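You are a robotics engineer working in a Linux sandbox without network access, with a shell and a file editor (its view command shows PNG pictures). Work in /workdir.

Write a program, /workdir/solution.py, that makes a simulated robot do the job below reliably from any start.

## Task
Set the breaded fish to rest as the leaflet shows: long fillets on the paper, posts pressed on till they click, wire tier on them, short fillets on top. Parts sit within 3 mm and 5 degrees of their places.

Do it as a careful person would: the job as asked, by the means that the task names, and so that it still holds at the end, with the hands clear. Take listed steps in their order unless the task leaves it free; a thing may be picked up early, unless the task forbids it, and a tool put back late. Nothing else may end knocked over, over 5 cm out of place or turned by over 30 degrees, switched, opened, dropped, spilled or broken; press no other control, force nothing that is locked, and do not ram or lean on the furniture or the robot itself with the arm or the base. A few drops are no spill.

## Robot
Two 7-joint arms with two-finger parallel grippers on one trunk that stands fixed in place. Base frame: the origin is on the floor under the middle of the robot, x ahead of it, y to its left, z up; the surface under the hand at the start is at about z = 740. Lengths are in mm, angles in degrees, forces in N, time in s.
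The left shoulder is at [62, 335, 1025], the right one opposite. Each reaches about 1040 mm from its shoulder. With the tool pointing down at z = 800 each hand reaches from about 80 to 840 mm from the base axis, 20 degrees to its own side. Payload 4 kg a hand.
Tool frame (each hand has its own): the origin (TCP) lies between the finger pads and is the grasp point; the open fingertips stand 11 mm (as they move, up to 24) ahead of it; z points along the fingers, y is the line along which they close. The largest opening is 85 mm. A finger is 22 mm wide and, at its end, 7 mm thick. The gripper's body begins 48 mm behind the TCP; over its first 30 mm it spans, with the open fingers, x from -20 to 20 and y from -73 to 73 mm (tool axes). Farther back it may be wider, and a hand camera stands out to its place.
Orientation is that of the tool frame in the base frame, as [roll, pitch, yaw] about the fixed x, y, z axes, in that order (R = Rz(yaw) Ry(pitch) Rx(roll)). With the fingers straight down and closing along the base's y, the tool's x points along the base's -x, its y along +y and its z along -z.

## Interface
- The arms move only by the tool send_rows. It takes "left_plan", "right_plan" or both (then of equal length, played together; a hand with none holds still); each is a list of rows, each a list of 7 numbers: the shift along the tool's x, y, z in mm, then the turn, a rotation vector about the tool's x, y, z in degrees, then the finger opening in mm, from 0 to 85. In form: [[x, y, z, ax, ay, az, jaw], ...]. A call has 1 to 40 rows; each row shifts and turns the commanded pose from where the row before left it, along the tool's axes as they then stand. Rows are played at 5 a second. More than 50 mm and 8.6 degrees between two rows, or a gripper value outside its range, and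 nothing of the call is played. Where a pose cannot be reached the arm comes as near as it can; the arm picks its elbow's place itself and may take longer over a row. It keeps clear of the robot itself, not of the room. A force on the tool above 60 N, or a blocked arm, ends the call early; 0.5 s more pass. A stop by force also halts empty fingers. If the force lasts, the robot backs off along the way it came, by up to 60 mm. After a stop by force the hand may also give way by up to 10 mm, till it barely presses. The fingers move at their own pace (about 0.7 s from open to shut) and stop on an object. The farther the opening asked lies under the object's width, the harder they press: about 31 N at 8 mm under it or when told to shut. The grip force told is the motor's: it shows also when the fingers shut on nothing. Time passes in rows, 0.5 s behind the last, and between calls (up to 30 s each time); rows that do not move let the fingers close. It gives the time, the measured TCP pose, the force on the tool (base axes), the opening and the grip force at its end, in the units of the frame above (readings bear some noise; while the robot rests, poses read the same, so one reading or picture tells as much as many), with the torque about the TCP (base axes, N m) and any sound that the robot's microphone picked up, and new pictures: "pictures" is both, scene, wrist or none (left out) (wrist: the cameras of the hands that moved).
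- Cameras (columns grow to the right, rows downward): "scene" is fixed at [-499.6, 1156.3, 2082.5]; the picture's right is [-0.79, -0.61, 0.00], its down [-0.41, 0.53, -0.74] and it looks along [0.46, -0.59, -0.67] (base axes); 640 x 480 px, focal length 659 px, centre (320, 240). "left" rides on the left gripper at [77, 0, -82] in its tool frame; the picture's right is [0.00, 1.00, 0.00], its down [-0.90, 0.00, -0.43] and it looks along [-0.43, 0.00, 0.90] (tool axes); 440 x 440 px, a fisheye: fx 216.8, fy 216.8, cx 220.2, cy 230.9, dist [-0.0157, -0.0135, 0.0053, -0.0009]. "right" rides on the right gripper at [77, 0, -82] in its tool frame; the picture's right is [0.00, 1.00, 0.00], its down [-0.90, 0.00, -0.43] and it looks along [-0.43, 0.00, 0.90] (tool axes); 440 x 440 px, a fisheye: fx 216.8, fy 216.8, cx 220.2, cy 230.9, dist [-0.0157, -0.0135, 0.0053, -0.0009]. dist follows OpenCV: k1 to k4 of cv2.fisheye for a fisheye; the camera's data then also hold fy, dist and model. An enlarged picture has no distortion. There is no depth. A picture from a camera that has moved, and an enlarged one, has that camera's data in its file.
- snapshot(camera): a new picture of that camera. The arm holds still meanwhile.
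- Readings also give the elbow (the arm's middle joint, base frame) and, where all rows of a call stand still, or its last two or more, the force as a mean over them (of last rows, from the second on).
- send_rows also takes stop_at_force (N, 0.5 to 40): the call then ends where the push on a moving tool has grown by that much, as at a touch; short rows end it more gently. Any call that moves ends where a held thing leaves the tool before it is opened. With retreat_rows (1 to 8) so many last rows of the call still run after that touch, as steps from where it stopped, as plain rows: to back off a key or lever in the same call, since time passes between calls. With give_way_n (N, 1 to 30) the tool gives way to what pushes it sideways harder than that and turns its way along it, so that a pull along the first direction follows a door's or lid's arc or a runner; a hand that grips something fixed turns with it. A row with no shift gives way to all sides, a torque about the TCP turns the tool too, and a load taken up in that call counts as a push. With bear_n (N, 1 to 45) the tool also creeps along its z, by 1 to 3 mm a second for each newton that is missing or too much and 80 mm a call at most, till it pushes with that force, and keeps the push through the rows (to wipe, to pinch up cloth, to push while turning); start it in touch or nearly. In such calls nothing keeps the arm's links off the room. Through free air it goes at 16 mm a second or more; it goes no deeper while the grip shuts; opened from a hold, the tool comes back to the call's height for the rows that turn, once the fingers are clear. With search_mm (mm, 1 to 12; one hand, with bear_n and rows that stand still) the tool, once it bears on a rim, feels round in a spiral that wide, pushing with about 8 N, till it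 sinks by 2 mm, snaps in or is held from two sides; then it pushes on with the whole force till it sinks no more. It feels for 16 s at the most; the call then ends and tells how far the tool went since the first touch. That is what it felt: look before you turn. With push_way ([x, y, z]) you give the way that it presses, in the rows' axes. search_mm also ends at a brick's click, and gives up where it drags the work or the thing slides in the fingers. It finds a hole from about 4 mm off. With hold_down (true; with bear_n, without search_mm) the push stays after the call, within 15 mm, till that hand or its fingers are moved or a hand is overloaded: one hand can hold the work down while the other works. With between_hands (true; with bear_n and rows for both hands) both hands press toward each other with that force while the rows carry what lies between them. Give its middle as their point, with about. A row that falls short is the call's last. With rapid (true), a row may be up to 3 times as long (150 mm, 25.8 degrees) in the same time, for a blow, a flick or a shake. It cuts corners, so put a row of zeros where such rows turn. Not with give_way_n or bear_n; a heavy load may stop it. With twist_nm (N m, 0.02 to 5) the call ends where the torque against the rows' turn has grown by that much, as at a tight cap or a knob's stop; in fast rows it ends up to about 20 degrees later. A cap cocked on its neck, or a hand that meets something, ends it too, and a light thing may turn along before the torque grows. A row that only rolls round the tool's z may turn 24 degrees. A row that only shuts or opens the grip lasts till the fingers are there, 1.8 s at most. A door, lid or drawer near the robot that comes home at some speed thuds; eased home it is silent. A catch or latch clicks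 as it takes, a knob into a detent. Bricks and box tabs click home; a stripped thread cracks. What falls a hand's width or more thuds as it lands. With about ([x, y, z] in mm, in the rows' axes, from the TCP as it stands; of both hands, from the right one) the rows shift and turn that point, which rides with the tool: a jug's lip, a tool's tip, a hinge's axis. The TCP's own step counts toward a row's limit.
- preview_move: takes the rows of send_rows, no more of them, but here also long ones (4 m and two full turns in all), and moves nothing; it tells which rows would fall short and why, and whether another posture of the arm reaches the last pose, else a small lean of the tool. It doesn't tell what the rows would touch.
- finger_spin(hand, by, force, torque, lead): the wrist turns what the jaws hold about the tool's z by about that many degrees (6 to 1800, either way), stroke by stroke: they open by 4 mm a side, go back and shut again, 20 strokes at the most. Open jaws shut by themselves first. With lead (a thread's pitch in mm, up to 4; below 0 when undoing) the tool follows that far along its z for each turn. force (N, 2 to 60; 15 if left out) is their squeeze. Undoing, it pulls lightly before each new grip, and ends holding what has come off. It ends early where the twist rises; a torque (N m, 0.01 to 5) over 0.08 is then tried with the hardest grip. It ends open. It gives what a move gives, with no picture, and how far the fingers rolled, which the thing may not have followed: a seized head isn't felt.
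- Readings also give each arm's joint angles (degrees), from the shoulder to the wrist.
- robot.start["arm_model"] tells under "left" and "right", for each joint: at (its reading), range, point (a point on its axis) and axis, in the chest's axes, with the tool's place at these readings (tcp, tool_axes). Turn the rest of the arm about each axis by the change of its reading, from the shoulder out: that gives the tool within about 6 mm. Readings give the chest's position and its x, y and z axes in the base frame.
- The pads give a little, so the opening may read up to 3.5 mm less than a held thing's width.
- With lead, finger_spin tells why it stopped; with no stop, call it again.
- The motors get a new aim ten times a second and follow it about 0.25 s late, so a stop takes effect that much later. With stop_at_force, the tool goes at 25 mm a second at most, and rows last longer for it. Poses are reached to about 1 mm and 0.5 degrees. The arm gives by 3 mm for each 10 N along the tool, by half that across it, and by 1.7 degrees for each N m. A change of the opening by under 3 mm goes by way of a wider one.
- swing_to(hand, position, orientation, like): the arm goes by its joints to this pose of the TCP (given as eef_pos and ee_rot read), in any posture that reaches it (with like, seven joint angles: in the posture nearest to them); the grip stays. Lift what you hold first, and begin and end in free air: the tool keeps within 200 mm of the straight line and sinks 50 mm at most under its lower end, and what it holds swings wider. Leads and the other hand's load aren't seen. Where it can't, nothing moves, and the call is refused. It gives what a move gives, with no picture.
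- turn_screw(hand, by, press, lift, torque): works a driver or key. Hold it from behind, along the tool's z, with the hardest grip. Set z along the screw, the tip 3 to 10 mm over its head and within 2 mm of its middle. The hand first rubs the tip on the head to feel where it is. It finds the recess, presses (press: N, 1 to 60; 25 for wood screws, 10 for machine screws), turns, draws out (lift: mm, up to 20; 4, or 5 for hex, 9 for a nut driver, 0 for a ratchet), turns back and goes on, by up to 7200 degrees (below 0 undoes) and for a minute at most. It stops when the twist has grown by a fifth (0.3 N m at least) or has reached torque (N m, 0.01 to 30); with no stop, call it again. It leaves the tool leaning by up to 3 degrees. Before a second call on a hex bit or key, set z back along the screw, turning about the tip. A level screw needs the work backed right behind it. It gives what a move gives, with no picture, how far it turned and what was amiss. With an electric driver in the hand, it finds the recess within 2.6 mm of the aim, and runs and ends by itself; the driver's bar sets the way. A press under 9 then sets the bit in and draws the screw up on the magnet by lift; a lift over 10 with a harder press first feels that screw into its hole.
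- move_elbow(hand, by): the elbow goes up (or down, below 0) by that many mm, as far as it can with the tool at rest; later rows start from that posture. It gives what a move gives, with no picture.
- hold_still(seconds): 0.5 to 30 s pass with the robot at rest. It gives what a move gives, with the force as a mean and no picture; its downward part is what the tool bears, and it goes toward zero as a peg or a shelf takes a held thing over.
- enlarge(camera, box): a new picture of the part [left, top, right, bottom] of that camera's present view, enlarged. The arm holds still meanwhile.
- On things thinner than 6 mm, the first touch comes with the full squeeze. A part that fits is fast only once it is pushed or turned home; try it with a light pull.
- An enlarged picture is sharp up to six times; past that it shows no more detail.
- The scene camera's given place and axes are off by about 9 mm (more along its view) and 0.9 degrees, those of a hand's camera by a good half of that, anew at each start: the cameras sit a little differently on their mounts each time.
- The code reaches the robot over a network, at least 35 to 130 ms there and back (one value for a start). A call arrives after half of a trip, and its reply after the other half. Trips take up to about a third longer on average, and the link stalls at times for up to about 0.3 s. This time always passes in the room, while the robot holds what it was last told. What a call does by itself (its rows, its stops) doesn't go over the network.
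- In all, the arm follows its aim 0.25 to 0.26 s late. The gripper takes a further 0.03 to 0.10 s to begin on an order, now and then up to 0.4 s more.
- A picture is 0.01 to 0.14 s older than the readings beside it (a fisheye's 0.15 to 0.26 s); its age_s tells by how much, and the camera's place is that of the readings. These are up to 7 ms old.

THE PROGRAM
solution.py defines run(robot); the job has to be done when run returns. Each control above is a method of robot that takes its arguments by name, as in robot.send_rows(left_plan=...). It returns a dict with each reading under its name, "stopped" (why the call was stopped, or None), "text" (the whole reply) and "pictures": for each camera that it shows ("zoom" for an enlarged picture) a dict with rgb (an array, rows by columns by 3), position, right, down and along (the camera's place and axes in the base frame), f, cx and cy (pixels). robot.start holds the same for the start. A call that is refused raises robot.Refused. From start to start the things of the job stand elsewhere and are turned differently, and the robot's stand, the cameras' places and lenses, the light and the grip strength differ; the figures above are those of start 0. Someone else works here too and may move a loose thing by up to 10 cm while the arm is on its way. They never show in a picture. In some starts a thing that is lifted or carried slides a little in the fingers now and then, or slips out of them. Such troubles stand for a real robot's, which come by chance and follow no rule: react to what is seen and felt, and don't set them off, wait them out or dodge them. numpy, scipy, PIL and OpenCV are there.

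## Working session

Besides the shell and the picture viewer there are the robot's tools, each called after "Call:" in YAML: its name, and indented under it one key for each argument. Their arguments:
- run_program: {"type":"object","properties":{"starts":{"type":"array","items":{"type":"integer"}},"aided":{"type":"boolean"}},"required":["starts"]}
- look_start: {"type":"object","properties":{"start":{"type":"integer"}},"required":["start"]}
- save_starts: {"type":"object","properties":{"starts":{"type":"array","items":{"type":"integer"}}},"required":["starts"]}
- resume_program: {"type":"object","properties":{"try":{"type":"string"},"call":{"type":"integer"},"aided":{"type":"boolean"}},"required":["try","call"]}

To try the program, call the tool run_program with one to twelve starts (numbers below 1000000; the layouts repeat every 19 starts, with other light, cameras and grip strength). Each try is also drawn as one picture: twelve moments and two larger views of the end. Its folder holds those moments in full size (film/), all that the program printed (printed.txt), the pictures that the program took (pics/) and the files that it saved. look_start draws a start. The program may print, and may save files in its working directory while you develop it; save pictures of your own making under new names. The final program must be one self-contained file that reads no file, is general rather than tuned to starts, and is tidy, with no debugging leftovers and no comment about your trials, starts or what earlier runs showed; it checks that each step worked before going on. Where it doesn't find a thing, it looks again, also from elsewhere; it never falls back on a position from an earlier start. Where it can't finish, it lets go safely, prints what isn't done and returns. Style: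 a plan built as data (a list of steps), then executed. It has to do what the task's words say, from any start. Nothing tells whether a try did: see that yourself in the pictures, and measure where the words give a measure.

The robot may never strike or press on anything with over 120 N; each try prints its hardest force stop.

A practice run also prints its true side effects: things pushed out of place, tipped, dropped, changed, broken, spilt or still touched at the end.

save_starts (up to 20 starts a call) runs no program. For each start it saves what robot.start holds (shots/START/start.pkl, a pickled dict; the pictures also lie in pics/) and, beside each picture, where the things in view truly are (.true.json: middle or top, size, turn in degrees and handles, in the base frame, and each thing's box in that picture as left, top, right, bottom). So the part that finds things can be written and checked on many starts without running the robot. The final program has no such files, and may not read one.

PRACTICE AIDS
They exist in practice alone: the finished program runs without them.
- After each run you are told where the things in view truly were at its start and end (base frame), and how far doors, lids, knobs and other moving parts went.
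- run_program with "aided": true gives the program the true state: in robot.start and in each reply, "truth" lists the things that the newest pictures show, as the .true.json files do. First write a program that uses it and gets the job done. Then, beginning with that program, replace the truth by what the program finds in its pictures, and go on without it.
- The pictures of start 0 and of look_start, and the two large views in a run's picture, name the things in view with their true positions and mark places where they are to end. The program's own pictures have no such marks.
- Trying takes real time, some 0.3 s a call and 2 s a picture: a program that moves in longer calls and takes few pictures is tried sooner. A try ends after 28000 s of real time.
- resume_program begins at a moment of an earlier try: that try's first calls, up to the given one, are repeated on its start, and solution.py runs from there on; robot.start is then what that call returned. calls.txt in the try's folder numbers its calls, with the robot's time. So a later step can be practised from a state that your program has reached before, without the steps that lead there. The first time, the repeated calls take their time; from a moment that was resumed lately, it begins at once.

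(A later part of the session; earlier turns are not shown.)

```bash
cd /workdir/dev; ls -la; cat mk.sh; cat inject2.py; wc -l a_core.py b_arm.py c_view.py d_fit.py e_shapes.py f_scene.py g_plan.py h_job.py
```

```text
total 580
drwxr-xr-x 2 agent agent  4096 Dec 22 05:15 .
drwxr-xr-x 8 agent agent  4096 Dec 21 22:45 ..
-rw-r--r-- 1 agent agent  4081 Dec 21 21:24 a_core.py
-rw-r--r-- 1 agent agent  1524 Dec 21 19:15 an.py
-rw-r--r-- 1 agent agent 12490 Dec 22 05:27 b_arm.py
-rw-r--r-- 1 agent agent  2940 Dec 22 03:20 c_view.py
-rw-r--r-- 1 agent agent  1486 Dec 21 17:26 cam.py
-rw-r--r-- 1 agent agent 10136 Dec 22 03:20 d_fit.py
-rw-r--r-- 1 agent agent  3458 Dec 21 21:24 devtail.py
-rw-r--r-- 1 agent agent  5332 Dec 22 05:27 e_shapes.py
-rw-r--r-- 1 agent agent   235 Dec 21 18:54 ed.py
-rw-r--r-- 1 agent agent  1599 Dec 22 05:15 exp_tier.py
-rw-r--r-- 1 agent agent 14823 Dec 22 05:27 f_scene.py
-rw-r--r-- 1 agent agent  9100 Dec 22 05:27 g_plan.py
-rw-r--r-- 1 agent agent 26173 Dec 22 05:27 h_job.py
-rw-r--r-- 1 agent agent  1306 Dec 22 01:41 inject.py
-rw-r--r-- 1 agent agent   753 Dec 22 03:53 inject2.py
-rw-r--r-- 1 agent agent  1256 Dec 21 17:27 leaf.py
-rwxr-xr-x 1 agent agent   333 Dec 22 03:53 mk.sh
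-rw-r--r-- 1 agent agent   472 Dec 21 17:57 mkcal.py
-rw-r--r-- 1 agent agent   791 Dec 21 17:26 mont.py
-rw-r--r-- 1 agent agent  4648 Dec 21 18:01 mounts.pkl
-rw-r--r-- 1 agent agent  1850 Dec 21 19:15 off.py
-rw-r--r-- 1 agent agent  1232 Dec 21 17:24 p1.py
-rw-r--r-- 1 agent agent  2200 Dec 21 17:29 p2.py
-rw-r--r-- 1 agent agent  2347 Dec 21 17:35 p3.py
-rw-r--r-- 1 agent agent  2063 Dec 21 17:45 p4.py
-rw-r--r-- 1 agent agent  2039 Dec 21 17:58 p5.py
-rw-r--r-- 1 agent agent  3558 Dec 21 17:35 probe_base.py
-rw-r--r-- 1 agent agent   710 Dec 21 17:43 rec.py
-rw-r--r-- 1 agent agent  2998 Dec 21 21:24 show.py
-rw-r--r-- 1 agent agent 79482 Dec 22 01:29 solution_018.py
-rw-r--r-- 1 agent agent   329 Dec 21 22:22 stock.py
-rw-r--r-- 1 agent agent   876 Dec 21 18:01 t_a.py
-rw-r--r-- 1 agent agent   622 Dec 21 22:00 t_ad.py
-rw-r--r-- 1 agent agent   233 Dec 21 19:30 t_b.py
-rw-r--r-- 1 agent agent  1315 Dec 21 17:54 t_cal.py
-rw-r--r-- 1 agent agent   525 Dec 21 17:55 t_cal2.py
-rw-r--r-- 1 agent agent  1485 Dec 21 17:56 t_cal3.py
-rw-r--r-- 1 agent agent  1428 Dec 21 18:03 t_det.py
-rw-r--r-- 1 agent agent  1221 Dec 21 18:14 t_det2.py
-rw-r--r-- 1 agent agent  1227 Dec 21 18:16 t_det3.py
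-rw-r--r-- 1 agent agent  1715 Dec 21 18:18 t_det4.py
-rw-r--r-- 1 agent agent  1203 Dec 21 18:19 t_det5.py
-rw-r--r-- 1 agent agent  1722 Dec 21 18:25 t_det6.py
-rw-r--r-- 1 agent agent   781 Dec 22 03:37 t_droop.py
-rw-r--r-- 1 agent agent   393 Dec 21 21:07 t_e.py
-rw-r--r-- 1 agent agent   770 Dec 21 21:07 t_e2.py
-rw-r--r-- 1 agent agent  1369 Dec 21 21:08 t_e3.py
-rw-r--r-- 1 agent agent   579 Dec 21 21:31 t_edge.py
-rw-r--r-- 1 agent agent   798 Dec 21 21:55 t_end.py
-rw-r--r-- 1 agent agent   988 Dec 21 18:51 t_h.py
-rw-r--r-- 1 agent agent  1708 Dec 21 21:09 t_ik.py
-rw-r--r-- 1 agent agent   645 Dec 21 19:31 t_j.py
-rw-r--r-- 1 agent agent  1123 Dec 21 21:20 t_l2.py
-rw-r--r-- 1 agent agent   749 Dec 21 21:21 t_l3.py
-rw-r--r-- 1 agent agent   843 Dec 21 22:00 t_lf.py
-rw-r--r-- 1 agent agent  1288 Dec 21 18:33 t_ly.py
-rw-r--r-- 1 agent agent  1343 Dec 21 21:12 t_m2.py
-rw-r--r-- 1 agent agent  1842 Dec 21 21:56 t_m3.py
-rw-r--r-- 1 agent agent  1091 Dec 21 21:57 t_m4.py
-rw-r--r-- 1 agent agent  1038 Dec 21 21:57 t_m5.py
-rw-r--r-- 1 agent agent   408 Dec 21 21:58 t_m6.py
-rw-r--r-- 1 agent agent  1387 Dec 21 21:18 t_m7.py
-rw-r--r-- 1 agent agent  2031 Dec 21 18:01 t_model.py
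-rw-r--r-- 1 agent agent   508 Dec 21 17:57 t_mos.py
-rw-r--r-- 1 agent agent   751 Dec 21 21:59 t_mv.py
-rw-r--r-- 1 agent agent   847 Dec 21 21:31 t_n.py
-rw-r--r-- 1 agent agent   364 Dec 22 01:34 t_order.py
-rw-r--r-- 1 agent agent  1375 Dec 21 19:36 t_p2.py
-rw-r--r-- 1 agent agent   382 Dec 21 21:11 t_pic.py
-rw-r--r-- 1 agent agent  2524 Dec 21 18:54 t_plan.py
-rw-r--r-- 1 agent agent   887 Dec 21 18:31 t_post.py
-rw-r--r-- 1 agent agent  1198 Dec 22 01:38 t_pr.py
-rw-r--r-- 1 agent agent   947 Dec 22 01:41 t_pr2.py
-rw-r--r-- 1 agent agent  1564 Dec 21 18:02 t_prof.py
-rw-r--r-- 1 agent agent  1107 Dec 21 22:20 t_q.py
-rw-r--r-- 1 agent agent   447 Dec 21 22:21 t_q2.py
-rw-r--r-- 1 agent agent   809 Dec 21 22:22 t_q3.py
-rw-r--r-- 1 agent agent   963 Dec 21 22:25 t_q4.py
-rw-r--r-- 1 agent agent   879 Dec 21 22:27 t_q5.py
-rw-r--r-- 1 agent agent   352 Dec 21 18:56 t_rel.py
-rw-r--r-- 1 agent agent   544 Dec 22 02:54 t_rob0.py
-rw-r--r-- 1 agent agent   755 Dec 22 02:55 t_rob1.py
-rw-r--r-- 1 agent agent  1974 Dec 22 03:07 t_rob2.py
-rw-r--r-- 1 agent agent   766 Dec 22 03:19 t_rob3.py
-rw-r--r-- 1 agent agent   407 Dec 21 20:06 t_s1.py
-rw-r--r-- 1 agent agent   745 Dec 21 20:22 t_s10.py
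-rw-r--r-- 1 agent agent  1099 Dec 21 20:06 t_s2.py
-rw-r--r-- 1 agent agent   421 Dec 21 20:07 t_s3.py
-rw-r--r-- 1 agent agent  1392 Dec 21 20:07 t_s4.py
-rw-r--r-- 1 agent agent   835 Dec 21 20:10 t_s5.py
-rw-r--r-- 1 agent agent   600 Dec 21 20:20 t_s6.py
-rw-r--r-- 1 agent agent   279 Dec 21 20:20 t_s7.py
-rw-r--r-- 1 agent agent  1202 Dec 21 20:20 t_s8.py
-rw-r--r-- 1 agent agent   762 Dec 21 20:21 t_s9.py
-rw-r--r-- 1 agent agent  1500 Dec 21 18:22 t_scan.py
-rw-r--r-- 1 agent agent  1019 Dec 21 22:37 t_sl.py
-rw-r--r-- 1 agent agent  1338 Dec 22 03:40 t_slide.py
-rw-r--r-- 1 agent agent   575 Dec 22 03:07 t_sum.py
-rw-r--r-- 1 agent agent   985 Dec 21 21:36 t_sw.py
-rw-r--r-- 1 agent agent   579 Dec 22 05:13 t_sw2.py
-rw-r--r-- 1 agent agent   660 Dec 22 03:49 t_tq.py
-rw-r--r-- 1 agent agent   820 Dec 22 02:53 t_tr.py
-rw-r--r-- 1 agent agent  1295 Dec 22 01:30 t_truth.py
-rw-r--r-- 1 agent agent   612 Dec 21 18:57 t_w.py
-rw-r--r-- 1 agent agent   216 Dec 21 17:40 truth.py
-rw-r--r-- 1 agent agent  1539 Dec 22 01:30 truth018.txt
#!/bin/bash
cd /workdir/dev; cat a_core.py b_arm.py c_view.py d_fit.py e_shapes.py f_scene.py g_plan.py h_job.py > ../solution.py
[ "$1" = final ] || cat devtail.py >> ../solution.py
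case "$1" in inject*) cat $1.py >> ../solution.py;; esac
python3 -c "import ast;ast.parse(open('/workdir/solution.py').read())"; wc -l ../solution.py

# ======== development only: lets the tier swing on purpose
_mind=Job.mind_tier
def _swing(self):
    arm=self.held.arm
    if not hasattr(self,'rng'):
        self.rng=np.random.default_rng(int(abs(arm.robot.start['left_eef_pos'][0]*977+arm.robot.start['right_eef_pos'][1]*131+arm.robot.start['pictures']['left']['f']*1e4)))
        self.nrow=0; a=int(self.rng.integers(5,36)); self.when=[a]+([a+int(self.rng.integers(8,50))] if self.rng.random()<.4 else [])
    self.nrow+=1
    if self.nrow in self.when:
        print('SWING at',(arm.pose@self.held.load)[:3,3].round(),'call',len(arm.robot.log))
        arm.jaw=10.0; arm.play([arm.aim]*4); arm.jaw=0.0; arm.play([arm.aim]*3); print('  width',arm.width)
    return _mind(self)
Job.mind_tier=_swing
  139 a_core.py
  242 b_arm.py
   57 c_view.py
  185 d_fit.py
  107 e_shapes.py
  282 f_scene.py
  163 g_plan.py
  552 h_job.py
 1727 total
```

```bash
cd /workdir/dev; cat h_job.py
```

```text
# ---------------------------------------------------------------- doing the job

# Where the hands look from: x, y, z, yaw and lean. The close rounds take turns for what the first one missed.
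FIRST_ROUND = [
    (400, -465, 960, 20, 0), (580, -465, 1000, 180, 15), (580, -220, 1000, 180, 15), (400, -220, 960, -20, 0),
    (400, 570, 960, -5, 0), (580, 560, 1000, 180, 15), (580, 300, 1000, 180, 15), (580, 40, 1000, 180, 15),
    (400, 40, 960, 0, 0), (410, 350, 960, 43, 0)]
SIDESTEPS = [(0, 0, 0, 0, 0), (-30, 70, 20, 0, 0), (-30, 140, -10, 0, 0)]
CLOSE_ROUNDS = [[(x, y, 910, yaw, 15) for y in range(first, 600, 160) for x in xs]
                for first, xs, yaw in ((-410, (350, 510, 670), 90), (-490, (310, 460, 610), -90))]
OVERLOOK = shift(400.0, -260.0, 1060.0) @ pointing(60.0)  # where the right hand ends, while the left one is parked
NEAR = 50.0  # the height of the last look before the fingers go down
DROOP = 3.0  # by about this angle the tier sags when it hangs by one handle


class Lost(Trouble):
    """A thing is not where it should be; the table has to be looked over again."""


@dataclass
class Held:
    arm: Arm
    thing: Thing      # its pose is where it was taken from
    load: np.ndarray  # its pose in the tool frame

    @property
    def gone(self):
        return self.arm.width < self.thing.kind.width - 7.0

    @property
    def handles(self):
        """Of the tier: the frames of the held handle and of the far one in the tool frame, x toward the far one."""
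        near = self.load @ turn(z=180.0 * (inverse(self.load)[0, 3] > 0.0)) @ shift(-140.0, 0.0, 36.0)
        return near, near @ shift(x=280.0)

    def dip(self, angle):
        """The turn about the held handle, in the tool frame, that lowers the far end of the tier."""
        return self.handles[0] @ turn(y=angle) @ inverse(self.handles[0])


class Job:
    """The steps of the job. Each returns whether its aim is now met, and may be called again."""

    def __init__(self, robot):
        readings = dict(robot.start)
        self.arms = [Arm(robot, side, readings) for side in ("right", "left")]
        self.scene, self.views, self.held = Scene(), [], None
        self.sidesteps, self.close_rounds = itertools.cycle(SIDESTEPS), itertools.cycle(CLOSE_ROUNDS)
        self.lost = False     # whether the table has to be looked over again
        self.brushed = False  # whether the tier may have touched the long fillets

    # -- moving

    def holds(self, arm):
        return self.held if self.held and self.held.arm is arm else None

    def other(self, arm):
        return self.arms[arm is self.arms[0]]

    def surroundings(self, arm):
        """The scene that an arm has to keep clear of, with what the other arm holds."""
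        held = self.holds(self.other(arm))
        return Scene(self.scene.things + ([Thing(held.thing.kind, held.arm.pose @ held.load)] if held else []))

    def travel(self, arm, goal):
        """Take the hand, and what it holds, over all things and round the leaflet to a pose."""
        held = self.holds(arm)
        cloud, load = hand_cloud(round(max(arm.jaw, arm.width))), held and held.load
        if held:
            cloud = np.concatenate([cloud, apply(load, held.thing.kind.cloud)])
        tier = held and held.thing.kind is TIER
        manner = dict(pace=20.0 if tier else 30.0 if held else 45.0, load=load, mind=self.mind_tier if tier else None)
        if apart(arm.aim, goal) < 15.0 and mismatch(arm.aim, goal)[1] < 12.0:
            return arm.move(goal, **manner)
        scene, other = self.surroundings(arm), self.other(arm)
        relief, ceiling = scene.relief(spare=5.0), scene.ceiling + (20.0 if tier else 0.0)
        ends = [raised(pose, max(ceiling - apply(pose, cloud)[:, 2].min(), 0.0)) for pose in (arm.aim, goal)]
        routes = []
        for share in (0.0, 0.25, 0.5, 0.8):
            vias = [shift(*(share * ([440.0, 150.0 * arm.outward] - end[:2, 3])), 30.0 * share) @ end for end in ends]
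            route = [ends[0], *vias, ends[1]] if share else ends
            way = [pose for start, end in zip(route, route[1:]) for pose in arm.way(start, end, load)[1:-1]]
            if not any(relief.hits(apply(pose, cloud)) for pose in way):
                gap = min(arm.gap(pose, other, other.aim) for pose in way)
                routes.append((min(arm.room(*way), gap - 170.0, 0.0) - share, route))
                if routes[-1][0] >= -share:
                    break
        if not routes:
            raise Trouble(f"no free way for the {arm.side} hand")
        stops = [arm.aim, *max(routes, key=lambda route: route[0])[1], goal]
        arm.move(*(b for a, b in zip(stops, stops[1:]) if sum(mismatch(a, b)) > 0.01 or b is goal), **manner)

    def go(self, arm, goal):
        """Travel once the other arm, if it is idle, is out of the way."""
        other = self.other(arm)
        if not self.holds(other) and apart(other.aim, other.park) > 20.0:
            self.park(other)
        self.travel(arm, goal)

    def park(self, arm):
        self.travel(arm, arm.park)
        arm.straighten()

    def free(self, arm, poses):
        """Those of the poses at which the hand can stand in free air."""
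        scene, other = self.surroundings(arm), self.other(arm)
        relief, lowest = scene.relief(spare=12.0), scene.ceiling + (55.0 if self.holds(arm) else 15.0)
        waiting = other.aim if self.holds(other) else other.park
        return [pose for pose in poses if pose[2, 3] > lowest and arm.room(pose) > 2.0
                and arm.gap(pose, other, waiting) > 240.0 and relief.admits(pose, OPEN)]

    def look(self, arm, pose):
        if not self.holds(arm):
            arm.jaw = OPEN
        self.go(arm, pose)
        return arm.snapshot()

    # -- looking

    def look_round(self, stations):
        views = []
        for x, y, z, yaw, lean in stations:
            arm = self.arms[int(y > 0)]
            views += [self.look(arm, pose) for pose in self.free(arm, [shift(x, y, z) @ pointing(yaw, lean)])]
        return views

    def get_ready(self):
        for arm in self.arms:
            arm.jaw = OPEN
            arm.straighten()
            self.park(arm)
        return True

    def find_fixtures(self):
        """Find the pan and the leaflet, roughly; where that fails, the next try looks from a little aside."""
        self.views = self.look_round(np.add(FIRST_ROUND, next(self.sidesteps)))
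        for kind in (PAN, LEAFLET):
            if not self.scene.find_large(kind, self.views):
                raise Trouble(f"the {kind.name} was not found")
        leaflet = self.scene.one(LEAFLET)
        leaflet.pose = leaflet.pose @ shift(y=-15.0)  # a margin, till the cameras are calibrated
        return True

    def views_round(self, arm, point, count):
        """Views of a point in ways that differ as much as may be."""
        aims = point, point + 80.0 * unit((arm.shoulder - point) * [1, 1, 0])
        looks = itertools.product(aims, range(0, 360, 30), (-12, 5, 22, 40), (210, 260, 320))
        poses = self.free(arm, [arm.looking(*look) for look in looks])
        if len(poses) < count:
            raise Trouble("there is no place to look from")
        cameras = np.array(poses) @ arm.eye
        marks = np.hstack([cameras[:, :3, 0], cameras[:, :3, 3] / [250.0, 250.0, 80.0]])
        chosen = [cameras[:, 2, 2].argmin()]
        while len(chosen) < count:
            chosen.append(np.linalg.norm(marks[:, None] - marks[chosen], axis=2).min(1).argmax())
        return [self.look(arm, poses[index]) for index in sorted(chosen, key=lambda i: arm.posture(poses[i])[1])]

    def calibrate_camera(self, number):
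        arm, pan = self.arms[number], self.scene.one(PAN)
        views = self.views_round(arm, apply(pan.pose, PAPER * UP), 8)
        earlier = [view for view in self.views if view.arm is arm and apart(view.camera, pan.pose) < 350.0]
        if not calibrate(arm, earlier + views, pan):
            self.views = []
            self.scene.find_large(PAN, views[-2:], around(pan.pose, 330.0))
            raise Trouble("the views of the pan do not agree")
        return True

    def find_parts(self):
        """Find the parts that are not yet on the stand, looking again from nearer for what is missing."""
        scene = self.scene
        views, self.views = self.views or self.look_round(FIRST_ROUND), []
        scene.take_stock(views, strict=True)
        if scene.missing:
            scene.take_stock(views + self.look_round(next(self.close_rounds)), strict=False)
        if scene.missing:
            print("Not in sight: " + ", ".join(kind.name for kind in scene.missing))
        self.lost = False
        return not scene.missing

    def side_views(self, arm, point, distances=(280, 340)):
        """Two views of a point from directions well apart."""
        looks = itertools.product(range(0, 360, 30), (-15, 10, 35, 55), distances)
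        poses = self.free(arm, [arm.looking(point, *look) for look in looks])
        if len(poses) < 2:
            raise Trouble("there is no place to look from")
        sights = np.array([(pose @ arm.eye)[:3, 2] for pose in poses])
        rolls = np.array([arm.posture(pose)[1] for pose in poses])
        effort = 3.0 * np.abs(sights @ sights.T - 0.7) + sights[:, 2] + sights[:, None, 2]
        effort += (np.abs(rolls - arm.joints[6])[:, None] + np.abs(rolls - rolls[:, None])) / 900.0
        return [self.look(arm, poses[index]) for index in np.unravel_index(effort.argmin(), effort.shape)]

    def watch(self, thing, arm):
        """Bring a thing's pose up to date, from where the hand is or else from higher up. Returns the views."""
        views = [arm.snapshot()]
        if not self.scene.confirm(thing, views):
            views = self.side_views(arm, thing.pose[:3, 3])
            if not self.scene.follow(thing, views):
                raise self.give_up(thing)
        return views

    def give_up(self, thing):
        self.scene.things.remove(thing)
        self.scene.doubted.append(thing)
        return Lost(f"a {thing.kind.name} is not where it was")

    def check_stand(self, arm, views):
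        """See by the pan, or by the tier once that is on, that the stand has not moved; else measure it anew."""
        scene = self.scene
        mark = scene.one(TIER, 0) or scene.one(PAN)
        known = mark.pose
        pose, quality = scene.refit(mark, views, 4.0)
        if quality > mark.kind.sure and stray(mark.kind, pose, known) < 2.5:
            pose = towards(known, known, pose, 0.15)
        elif scene.follow(mark, self.side_views(arm, known[:3, 3])):
            scene.confirm(mark, self.views_round(arm, mark.pose[:3, 3], 4))
            pose, mark.pose = mark.pose, known
        else:
            raise Trouble(f"the {mark.kind.name} is not to be seen")
        if mark.kind is TIER and stray(TIER, pose, known) < 5.0:
            mark.pose = pose
        else:
            scene.move_stand(pose @ inverse(known))

    # -- taking and setting down

    def choose(self, kind, place):
        """The part for a place and its next move."""
        scene = self.scene
        things = [thing for thing in scene.all(kind) if thing.place == place]
        things = things or [thing for thing in scene.all(kind) if thing.place is None]
        if not things:
            raise Lost(f"no {kind.name} is in sight")
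        planners = [Planner(scene, self.arms, thing) for thing in things]
        options = [(planner.best(place), planner.thing) for planner in planners]
        if kind in FILLETS and not any(move for move, _ in options):
            options = [(planner.drag(), planner.thing) for planner in planners]
        options = [option for option in options if option[0]]
        if not options:
            raise Lost(f"the hands cannot get at a {kind.name}")
        in_the_way = [thing for thing in things if thing.propped or scene.one(PAN).covers(thing.pose[:3, 3], 175, 120)]
        return min(options, key=lambda option: option[0].cost - 30.0 * (option[1] in in_the_way))

    def approach(self, thing, move):
        """Bring the hand over its grip, looking on the way. False if the move no longer suits what is seen."""
        scene, arm, planned = self.scene, move.arm, thing.pose
        views = self.side_views(arm, planned[:3, 3], (200, 250)) if thing.fallen else []
        for height in (max(scene.ceiling - planned[2, 3], NEAR) + 20.0, NEAR):
            arm.jaw = move.jaw
            self.go(arm, raised(thing.pose @ move.grip, height))
            views += self.watch(thing, arm)
            distance, angle = mismatch(planned, thing.pose)
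            if distance > 8.0 or angle > 10.0 or not scene.relief(thing, 0.0).admits(thing.pose @ move.grip, move.jaw):
                return False
        if thing.kind not in FILLETS:
            pose, quality = scene.refit(thing, views, 4.0)
            thing.pose = pose if quality > thing.kind.sure - 0.1 else thing.pose
        if apart(arm.aim, thing.pose @ move.grip) > 5.0:
            arm.jaw = move.jaw
            self.go(arm, raised(thing.pose @ move.grip, NEAR))
        arm.ease(thing.pose @ move.grip, (40.0, 32.0))
        return True

    def take(self, thing, move):
        """Grip the thing and lift it. False if the move has to be planned anew."""
        arm, kind = move.arm, thing.kind
        if not self.approach(thing, move):
            return False
        tool = thing.pose @ move.grip
        if arm.lower(arm.pose[2, 3] - tool[2, 3], 5.0)["stopped"]:
            if arm.pose[2, 3] > tool[2, 3] + 3.0:
                self.scene.snags.append(tool)
                raise Lost("the fingers came down on something")
            arm.move(raised(arm.aim, 3.5))
        arm.grip(max(kind.width - 16.0, 0.0))
        if abs(arm.width - kind.width) > 6.0:
            raise Lost(f"the fingers did not close on a {kind.name}")
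        self.scene.things.remove(thing)
        self.held = Held(arm, thing, inverse(arm.pose) @ thing.pose)
        if kind is POST:
            self.held.load[1, 3] = 0.0
        arm.move(raised(arm.aim, 25.0), pace=10.0)
        if arm.weight > (7.0 if kind is TIER else 3.0):
            self.scene.snags.append(tool)
            raise Lost(f"something else came up with a {kind.name}")
        return True

    def see_load(self, views, reach=8.0):
        """Measure how the thing lies in the fingers."""
        arm, kind, load = self.held.arm, self.held.thing.kind, self.held.load
        if self.held.gone:
            raise Lost(f"a {kind.name} slipped out of the fingers")
        if kind is POST:
            tool, quality = fit([replace(FOOT, points=apply(load, FOOT.points))], arm.pose, views, (0, 1), 6.0)
            pose = tool @ load
        else:
            pose, quality = self.scene.refit(Thing(kind, arm.pose @ load), views, reach)
        if quality > kind.sure:
            self.held.load = inverse(arm.pose) @ pose
        elif kind is TIER:
            raise Trouble("the tier does not hang as it should")

    def carry(self, spot, height):
        """Bring the load to a height over a spot on the pan."""
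        self.go(self.held.arm, raised(self.over(spot), height))

    def over(self, spot):
        """The tool's pose that puts the load on a spot on the pan."""
        return self.scene.one(PAN).pose @ spot @ inverse(self.held.load)

    def show(self, spot):
        """Hold the load high over a spot, and measure both it and the pan."""
        self.carry(spot, max(self.scene.ceiling - TABLE - spot[2, 3], NEAR))
        views = [self.held.arm.snapshot()]
        self.see_load(views)
        self.check_stand(self.held.arm, views)

    def let_go(self, place):
        """Open the fingers, lift the hand and note where the thing was left."""
        arm, thing = self.held.arm, self.held.thing
        thing.pose, thing.place, self.held = arm.pose @ self.held.load, place, None
        self.scene.things.append(thing)
        arm.grip(LET_GO[thing.kind])
        arm.move(raised(arm.aim, NEAR), pace=15.0)
        return thing

    # -- fillets

    def drag(self, fillet, move):
        """Slide a fillet along with a fingertip on its back."""
        arm, step = move.arm, (self.scene.one(PAN).pose @ move.spot - fillet.pose)[:3, 3]
        if self.approach(fillet, move):
            if not arm.lower(40.0, 3.0)["stopped"]:
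                raise Lost("the fingers did not find the fillet")
            start, count = arm.pose, int(np.linalg.norm(step) / 4.0) + 1
            arm.bear(4.0, [step * max(i, 0) / count for i in range(-2, count + 1)])
            fillet.pose = shift(*(arm.pose - start)[:2, 3]) @ fillet.pose
            arm.move(raised(arm.aim, 2 * NEAR), pace=20.0)
            arm.grip(OPEN)
            self.watch(fillet, arm)

    def move_fillet(self, fillet, move, place):
        arm = move.arm
        if not move.jaw:
            return self.drag(fillet, move)
        if not self.take(fillet, move):
            return
        self.show(move.spot)
        self.carry(move.spot, 20.0)
        self.see_load([arm.snapshot()])
        arm.ease(self.over(move.spot), (13.0, 8.0, 4.0))
        if not arm.lower(12.0, 3.0)["stopped"]:
            raise Lost("the fillet did not come to rest where it should")
        self.let_go(place if move.final else None)
        fillet.laid += move.final
        fillet.pose = flat(*fillet.pose[:2, 3], TABLE + move.spot[2, 3], yaw_of(fillet.pose))
        arm.jaw = OPEN
        arm.move(raised(arm.aim, 25.0))
        self.watch(fillet, arm)

    def sits(self, fillet, slack):
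        """Whether a fillet is where it belongs, with more to spare the less often it has been laid."""
        if not fillet:
            return False
        distance, angle = mismatch(fillet.pose, self.scene.one(PAN).pose @ self.scene.spot(fillet.kind, fillet.place))
        return distance < min(1.1 + 0.3 * fillet.laid + slack, 2.5) and angle < 3.2

    def lay_fillet(self, kind, place, slack=0.0):
        if not self.sits(self.scene.one(kind, place), slack):
            move, fillet = self.choose(kind, place)
            self.move_fillet(fillet, move, place)
        return self.sits(self.scene.one(kind, place), slack)

    def check_fillets(self, kind):
        """Look once more at a whole layer, and lay again what has moved."""
        pan = self.scene.one(PAN)
        arm = min(self.arms, key=lambda each: apart(each.aim, pan.pose))
        views = self.side_views(arm, apply(pan.pose, self.scene.spot(kind, 0)[2, 3] * UP), (220, 270))
        self.check_stand(arm, views)
        for fillet in self.scene.all(kind):
            if not self.scene.follow(fillet, views):
                raise self.give_up(fillet)
        return all(self.lay_fillet(kind, place, 0.7) for place in range(len(SLOTS)))

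    def make_room(self):
        """Take short fillets that the stand would hem in over to the tray."""
        scene = self.scene
        stand = [(POST, number) for number in range(len(STUDS))] + [(TIER, 0)]
        built = Scene(Thing(kind, scene.one(PAN).pose @ scene.spot(kind, place), place) for kind, place in stand)
        built.things += scene.all(PAN, TRAY, LEAFLET, SHORT)
        for fillet in scene.all(SHORT):
            middle = fillet.pose[:3, 3]
            near = scene.one(PAN).covers(middle, 250, 190) and not scene.one(TRAY).covers(middle, 157, 170)
            if near and not Planner(built, self.arms, fillet).best(3):
                planner = Planner(scene, self.arms, fillet)
                move = planner.aside() or planner.drag()
                if move:
                    self.move_fillet(fillet, move, None)
                    return False
        return True

    # -- posts

    def push_home(self, stud):
        """Lower the held post on its stud and press. True once it has clicked, or holds against a light pull."""
        arm, seat = self.held.arm, self.over(stud)
        self.carry(stud, 32.0)
        arm.ease(seat, (26.0, 21.0, 18.0))
        told = arm.lower(24.0, 4.0)["text"]
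        if arm.pose[2, 3] > seat[2, 3] + 6.0:
            told += arm.bear(12.0, np.zeros((5, 3)), search_mm=6.0)["text"]
        for force in (18.0, 28.0):
            if "snap" not in told and arm.pose[2, 3] < seat[2, 3] + 6.0:
                told += arm.bear(force, np.zeros((4, 3)))["text"]
        return "snap" in told or bool(arm.lower(-6.0, 2.5)["stopped"])

    def press_post(self, place):
        move, post = self.choose(POST, place)
        if not self.take(post, move):
            return False
        for _ in range(3):
            self.show(shift(*(-0.8 * move.spot[:2, 3])) @ move.spot)
            if self.push_home(move.spot):
                self.let_go(place)
                post.pose = self.scene.one(PAN).pose @ move.spot
                return True
        raise Trouble("a post did not click")

    # -- the tier

    def mind_tier(self):
        """Where the tier has swung down, roll the hand after it till the pads lie flat, and lift it level again."""
        held = self.held
        arm, level, far = held.arm, held.arm.aim, held.handles[1] @ shift(z=-36.0)
        for _ in range(3):
            wedged, resting = arm.width > TIER.width + 1.3, arm.torque < 0.25
            if held.gone or not (wedged or resting):
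                return
            print("The tier swung down in the fingers.")
            for _ in range(12):
                pads_flat = arm.width < TIER.width + 0.3
                arm.move(arm.aim @ held.dip(3.0))
                if pads_flat:
                    break
            self.brushed |= (arm.aim @ far)[2, 3] < TABLE + 45.0
            backed_off = shift(*(1.3 * ((arm.aim - level) @ far)[:2, 3]), 15.0) @ level
            arm.move(backed_off, level, pace=8.0, load=far)

    def seat_tier(self):
        """One hand carries the tier by a handle while the other one watches its far end."""
        if self.brushed:
            self.brushed = not self.check_fillets(LONG)
            return False
        move, tier = self.choose(TIER, 0)
        arm, other = move.arm, self.other(move.arm)
        if not self.take(tier, move):
            return False
        self.held.load = self.held.dip(DROOP) @ self.held.load
        self.carry(move.spot, NEAR)
        far_end = (arm.pose @ self.held.handles[1])[:3, 3]
        self.see_load(self.side_views(other, far_end, (220, 280)) + [arm.snapshot()], 14.0)
        self.carry(move.spot, 36.0)
        if self.brushed:
            raise Trouble("the tier may have touched the long fillets")
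        self.see_load([other.snapshot(), arm.snapshot()])
        arm.ease(self.over(move.spot), (31.0, 27.0, 24.0))
        arm.lower(30.0, 6.0)
        self.let_go(0)
        seat = self.scene.one(PAN).pose @ move.spot
        views = [arm.snapshot()] + self.side_views(other, far_end - NEAR * UP, (220, 280))
        tier.pose, quality = self.scene.refit(Thing(TIER, seat), views, 12.0)
        if quality < TIER.sure:
            raise self.give_up(tier)
        distance, angle = mismatch(tier.pose, seat)
        if distance > 3.5 or angle > 1.5:
            return False
        tier.pose = flat(*tier.pose[:2, 3], seat[2, 3], yaw_of(tier.pose))
        return True

    # -- ending and recovering

    def hands_clear(self):
        self.go(self.arms[0], OVERLOOK)
        return True

    def recover(self):
        """Put back what is held, open the fingers and lift the hands."""
        held = self.held
        for _ in range(3):
            if held and not held.gone:
                with suppress(Trouble, held.arm.robot.Refused):
                    self.go(held.arm, raised(held.thing.pose, 25.0) @ inverse(held.load))
                    break
        if held and not held.gone:
            held.arm.lower(held.arm.pose[2, 3] - TABLE - 15.0, 4.0)
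            self.let_go(None)
        self.lost, self.held = self.lost or bool(self.held), None
        for arm in self.arms:
            if arm.pose[2, 3] < self.scene.ceiling + 25.0:
                arm.grip(arm.width + 8.0 * (arm.jaw < arm.width - 3.0))
                arm.move(raised(arm.aim, self.scene.ceiling + 30.0 - arm.pose[2, 3]), pace=20.0)


@dataclass
class Step:
    aim: str
    action: object
    arguments: tuple = ()
    tries: int = 12


PLAN = [
    Step("get the arms ready", Job.get_ready),
    Step("find the pan and the leaflet", Job.find_fixtures, tries=3),
    *(Step(f"calibrate camera {number + 1} on the pan", Job.calibrate_camera, (number,), 4) for number in range(2)),
    Step("find the tray and the parts", Job.find_parts, tries=3),
    *(Step(f"lay long fillet {place + 1} on the paper", Job.lay_fillet, (LONG, place)) for place in range(4)),
    Step("check the long fillets", Job.check_fillets, (LONG,)),
    Step("make room round the pan", Job.make_room),
    *(Step(f"press post {place + 1} on till it clicks", Job.press_post, (place,)) for place in range(4)),
    Step("check the long fillets before they are covered", Job.check_fillets, (LONG,)),
    Step("set the wire tier on the posts", Job.seat_tier, tries=20),
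    *(Step(f"lay short fillet {place + 1} on the tier", Job.lay_fillet, (SHORT, place)) for place in range(4)),
    Step("check the short fillets", Job.check_fillets, (SHORT,)),
    Step("take the hands away", Job.hands_clear),
]


def carry_out(job, step, refused):
    """Try a step till its aim is met. Returns whether it is."""
    for _ in range(step.tries):
        try:
            if job.lost and step.action is not Job.find_parts:
                job.find_parts()
            if step.action(job, *step.arguments):
                return True
        except (Trouble, refused) as trouble:
            print(f"{step.aim}: {trouble}")
            job.lost |= isinstance(trouble, Lost)
            with suppress(Trouble, refused):
                job.recover()
    return False


def run(robot):
    job = Job(robot)
    for number, step in enumerate(PLAN):
        if not carry_out(job, step, robot.Refused):
            with suppress(Trouble, robot.Refused):
                job.hands_clear()
            print(f"Not done: {step.aim}, and the {len(PLAN) - number - 1} steps after it.")
            return
    print("The fish is set to rest.")
```

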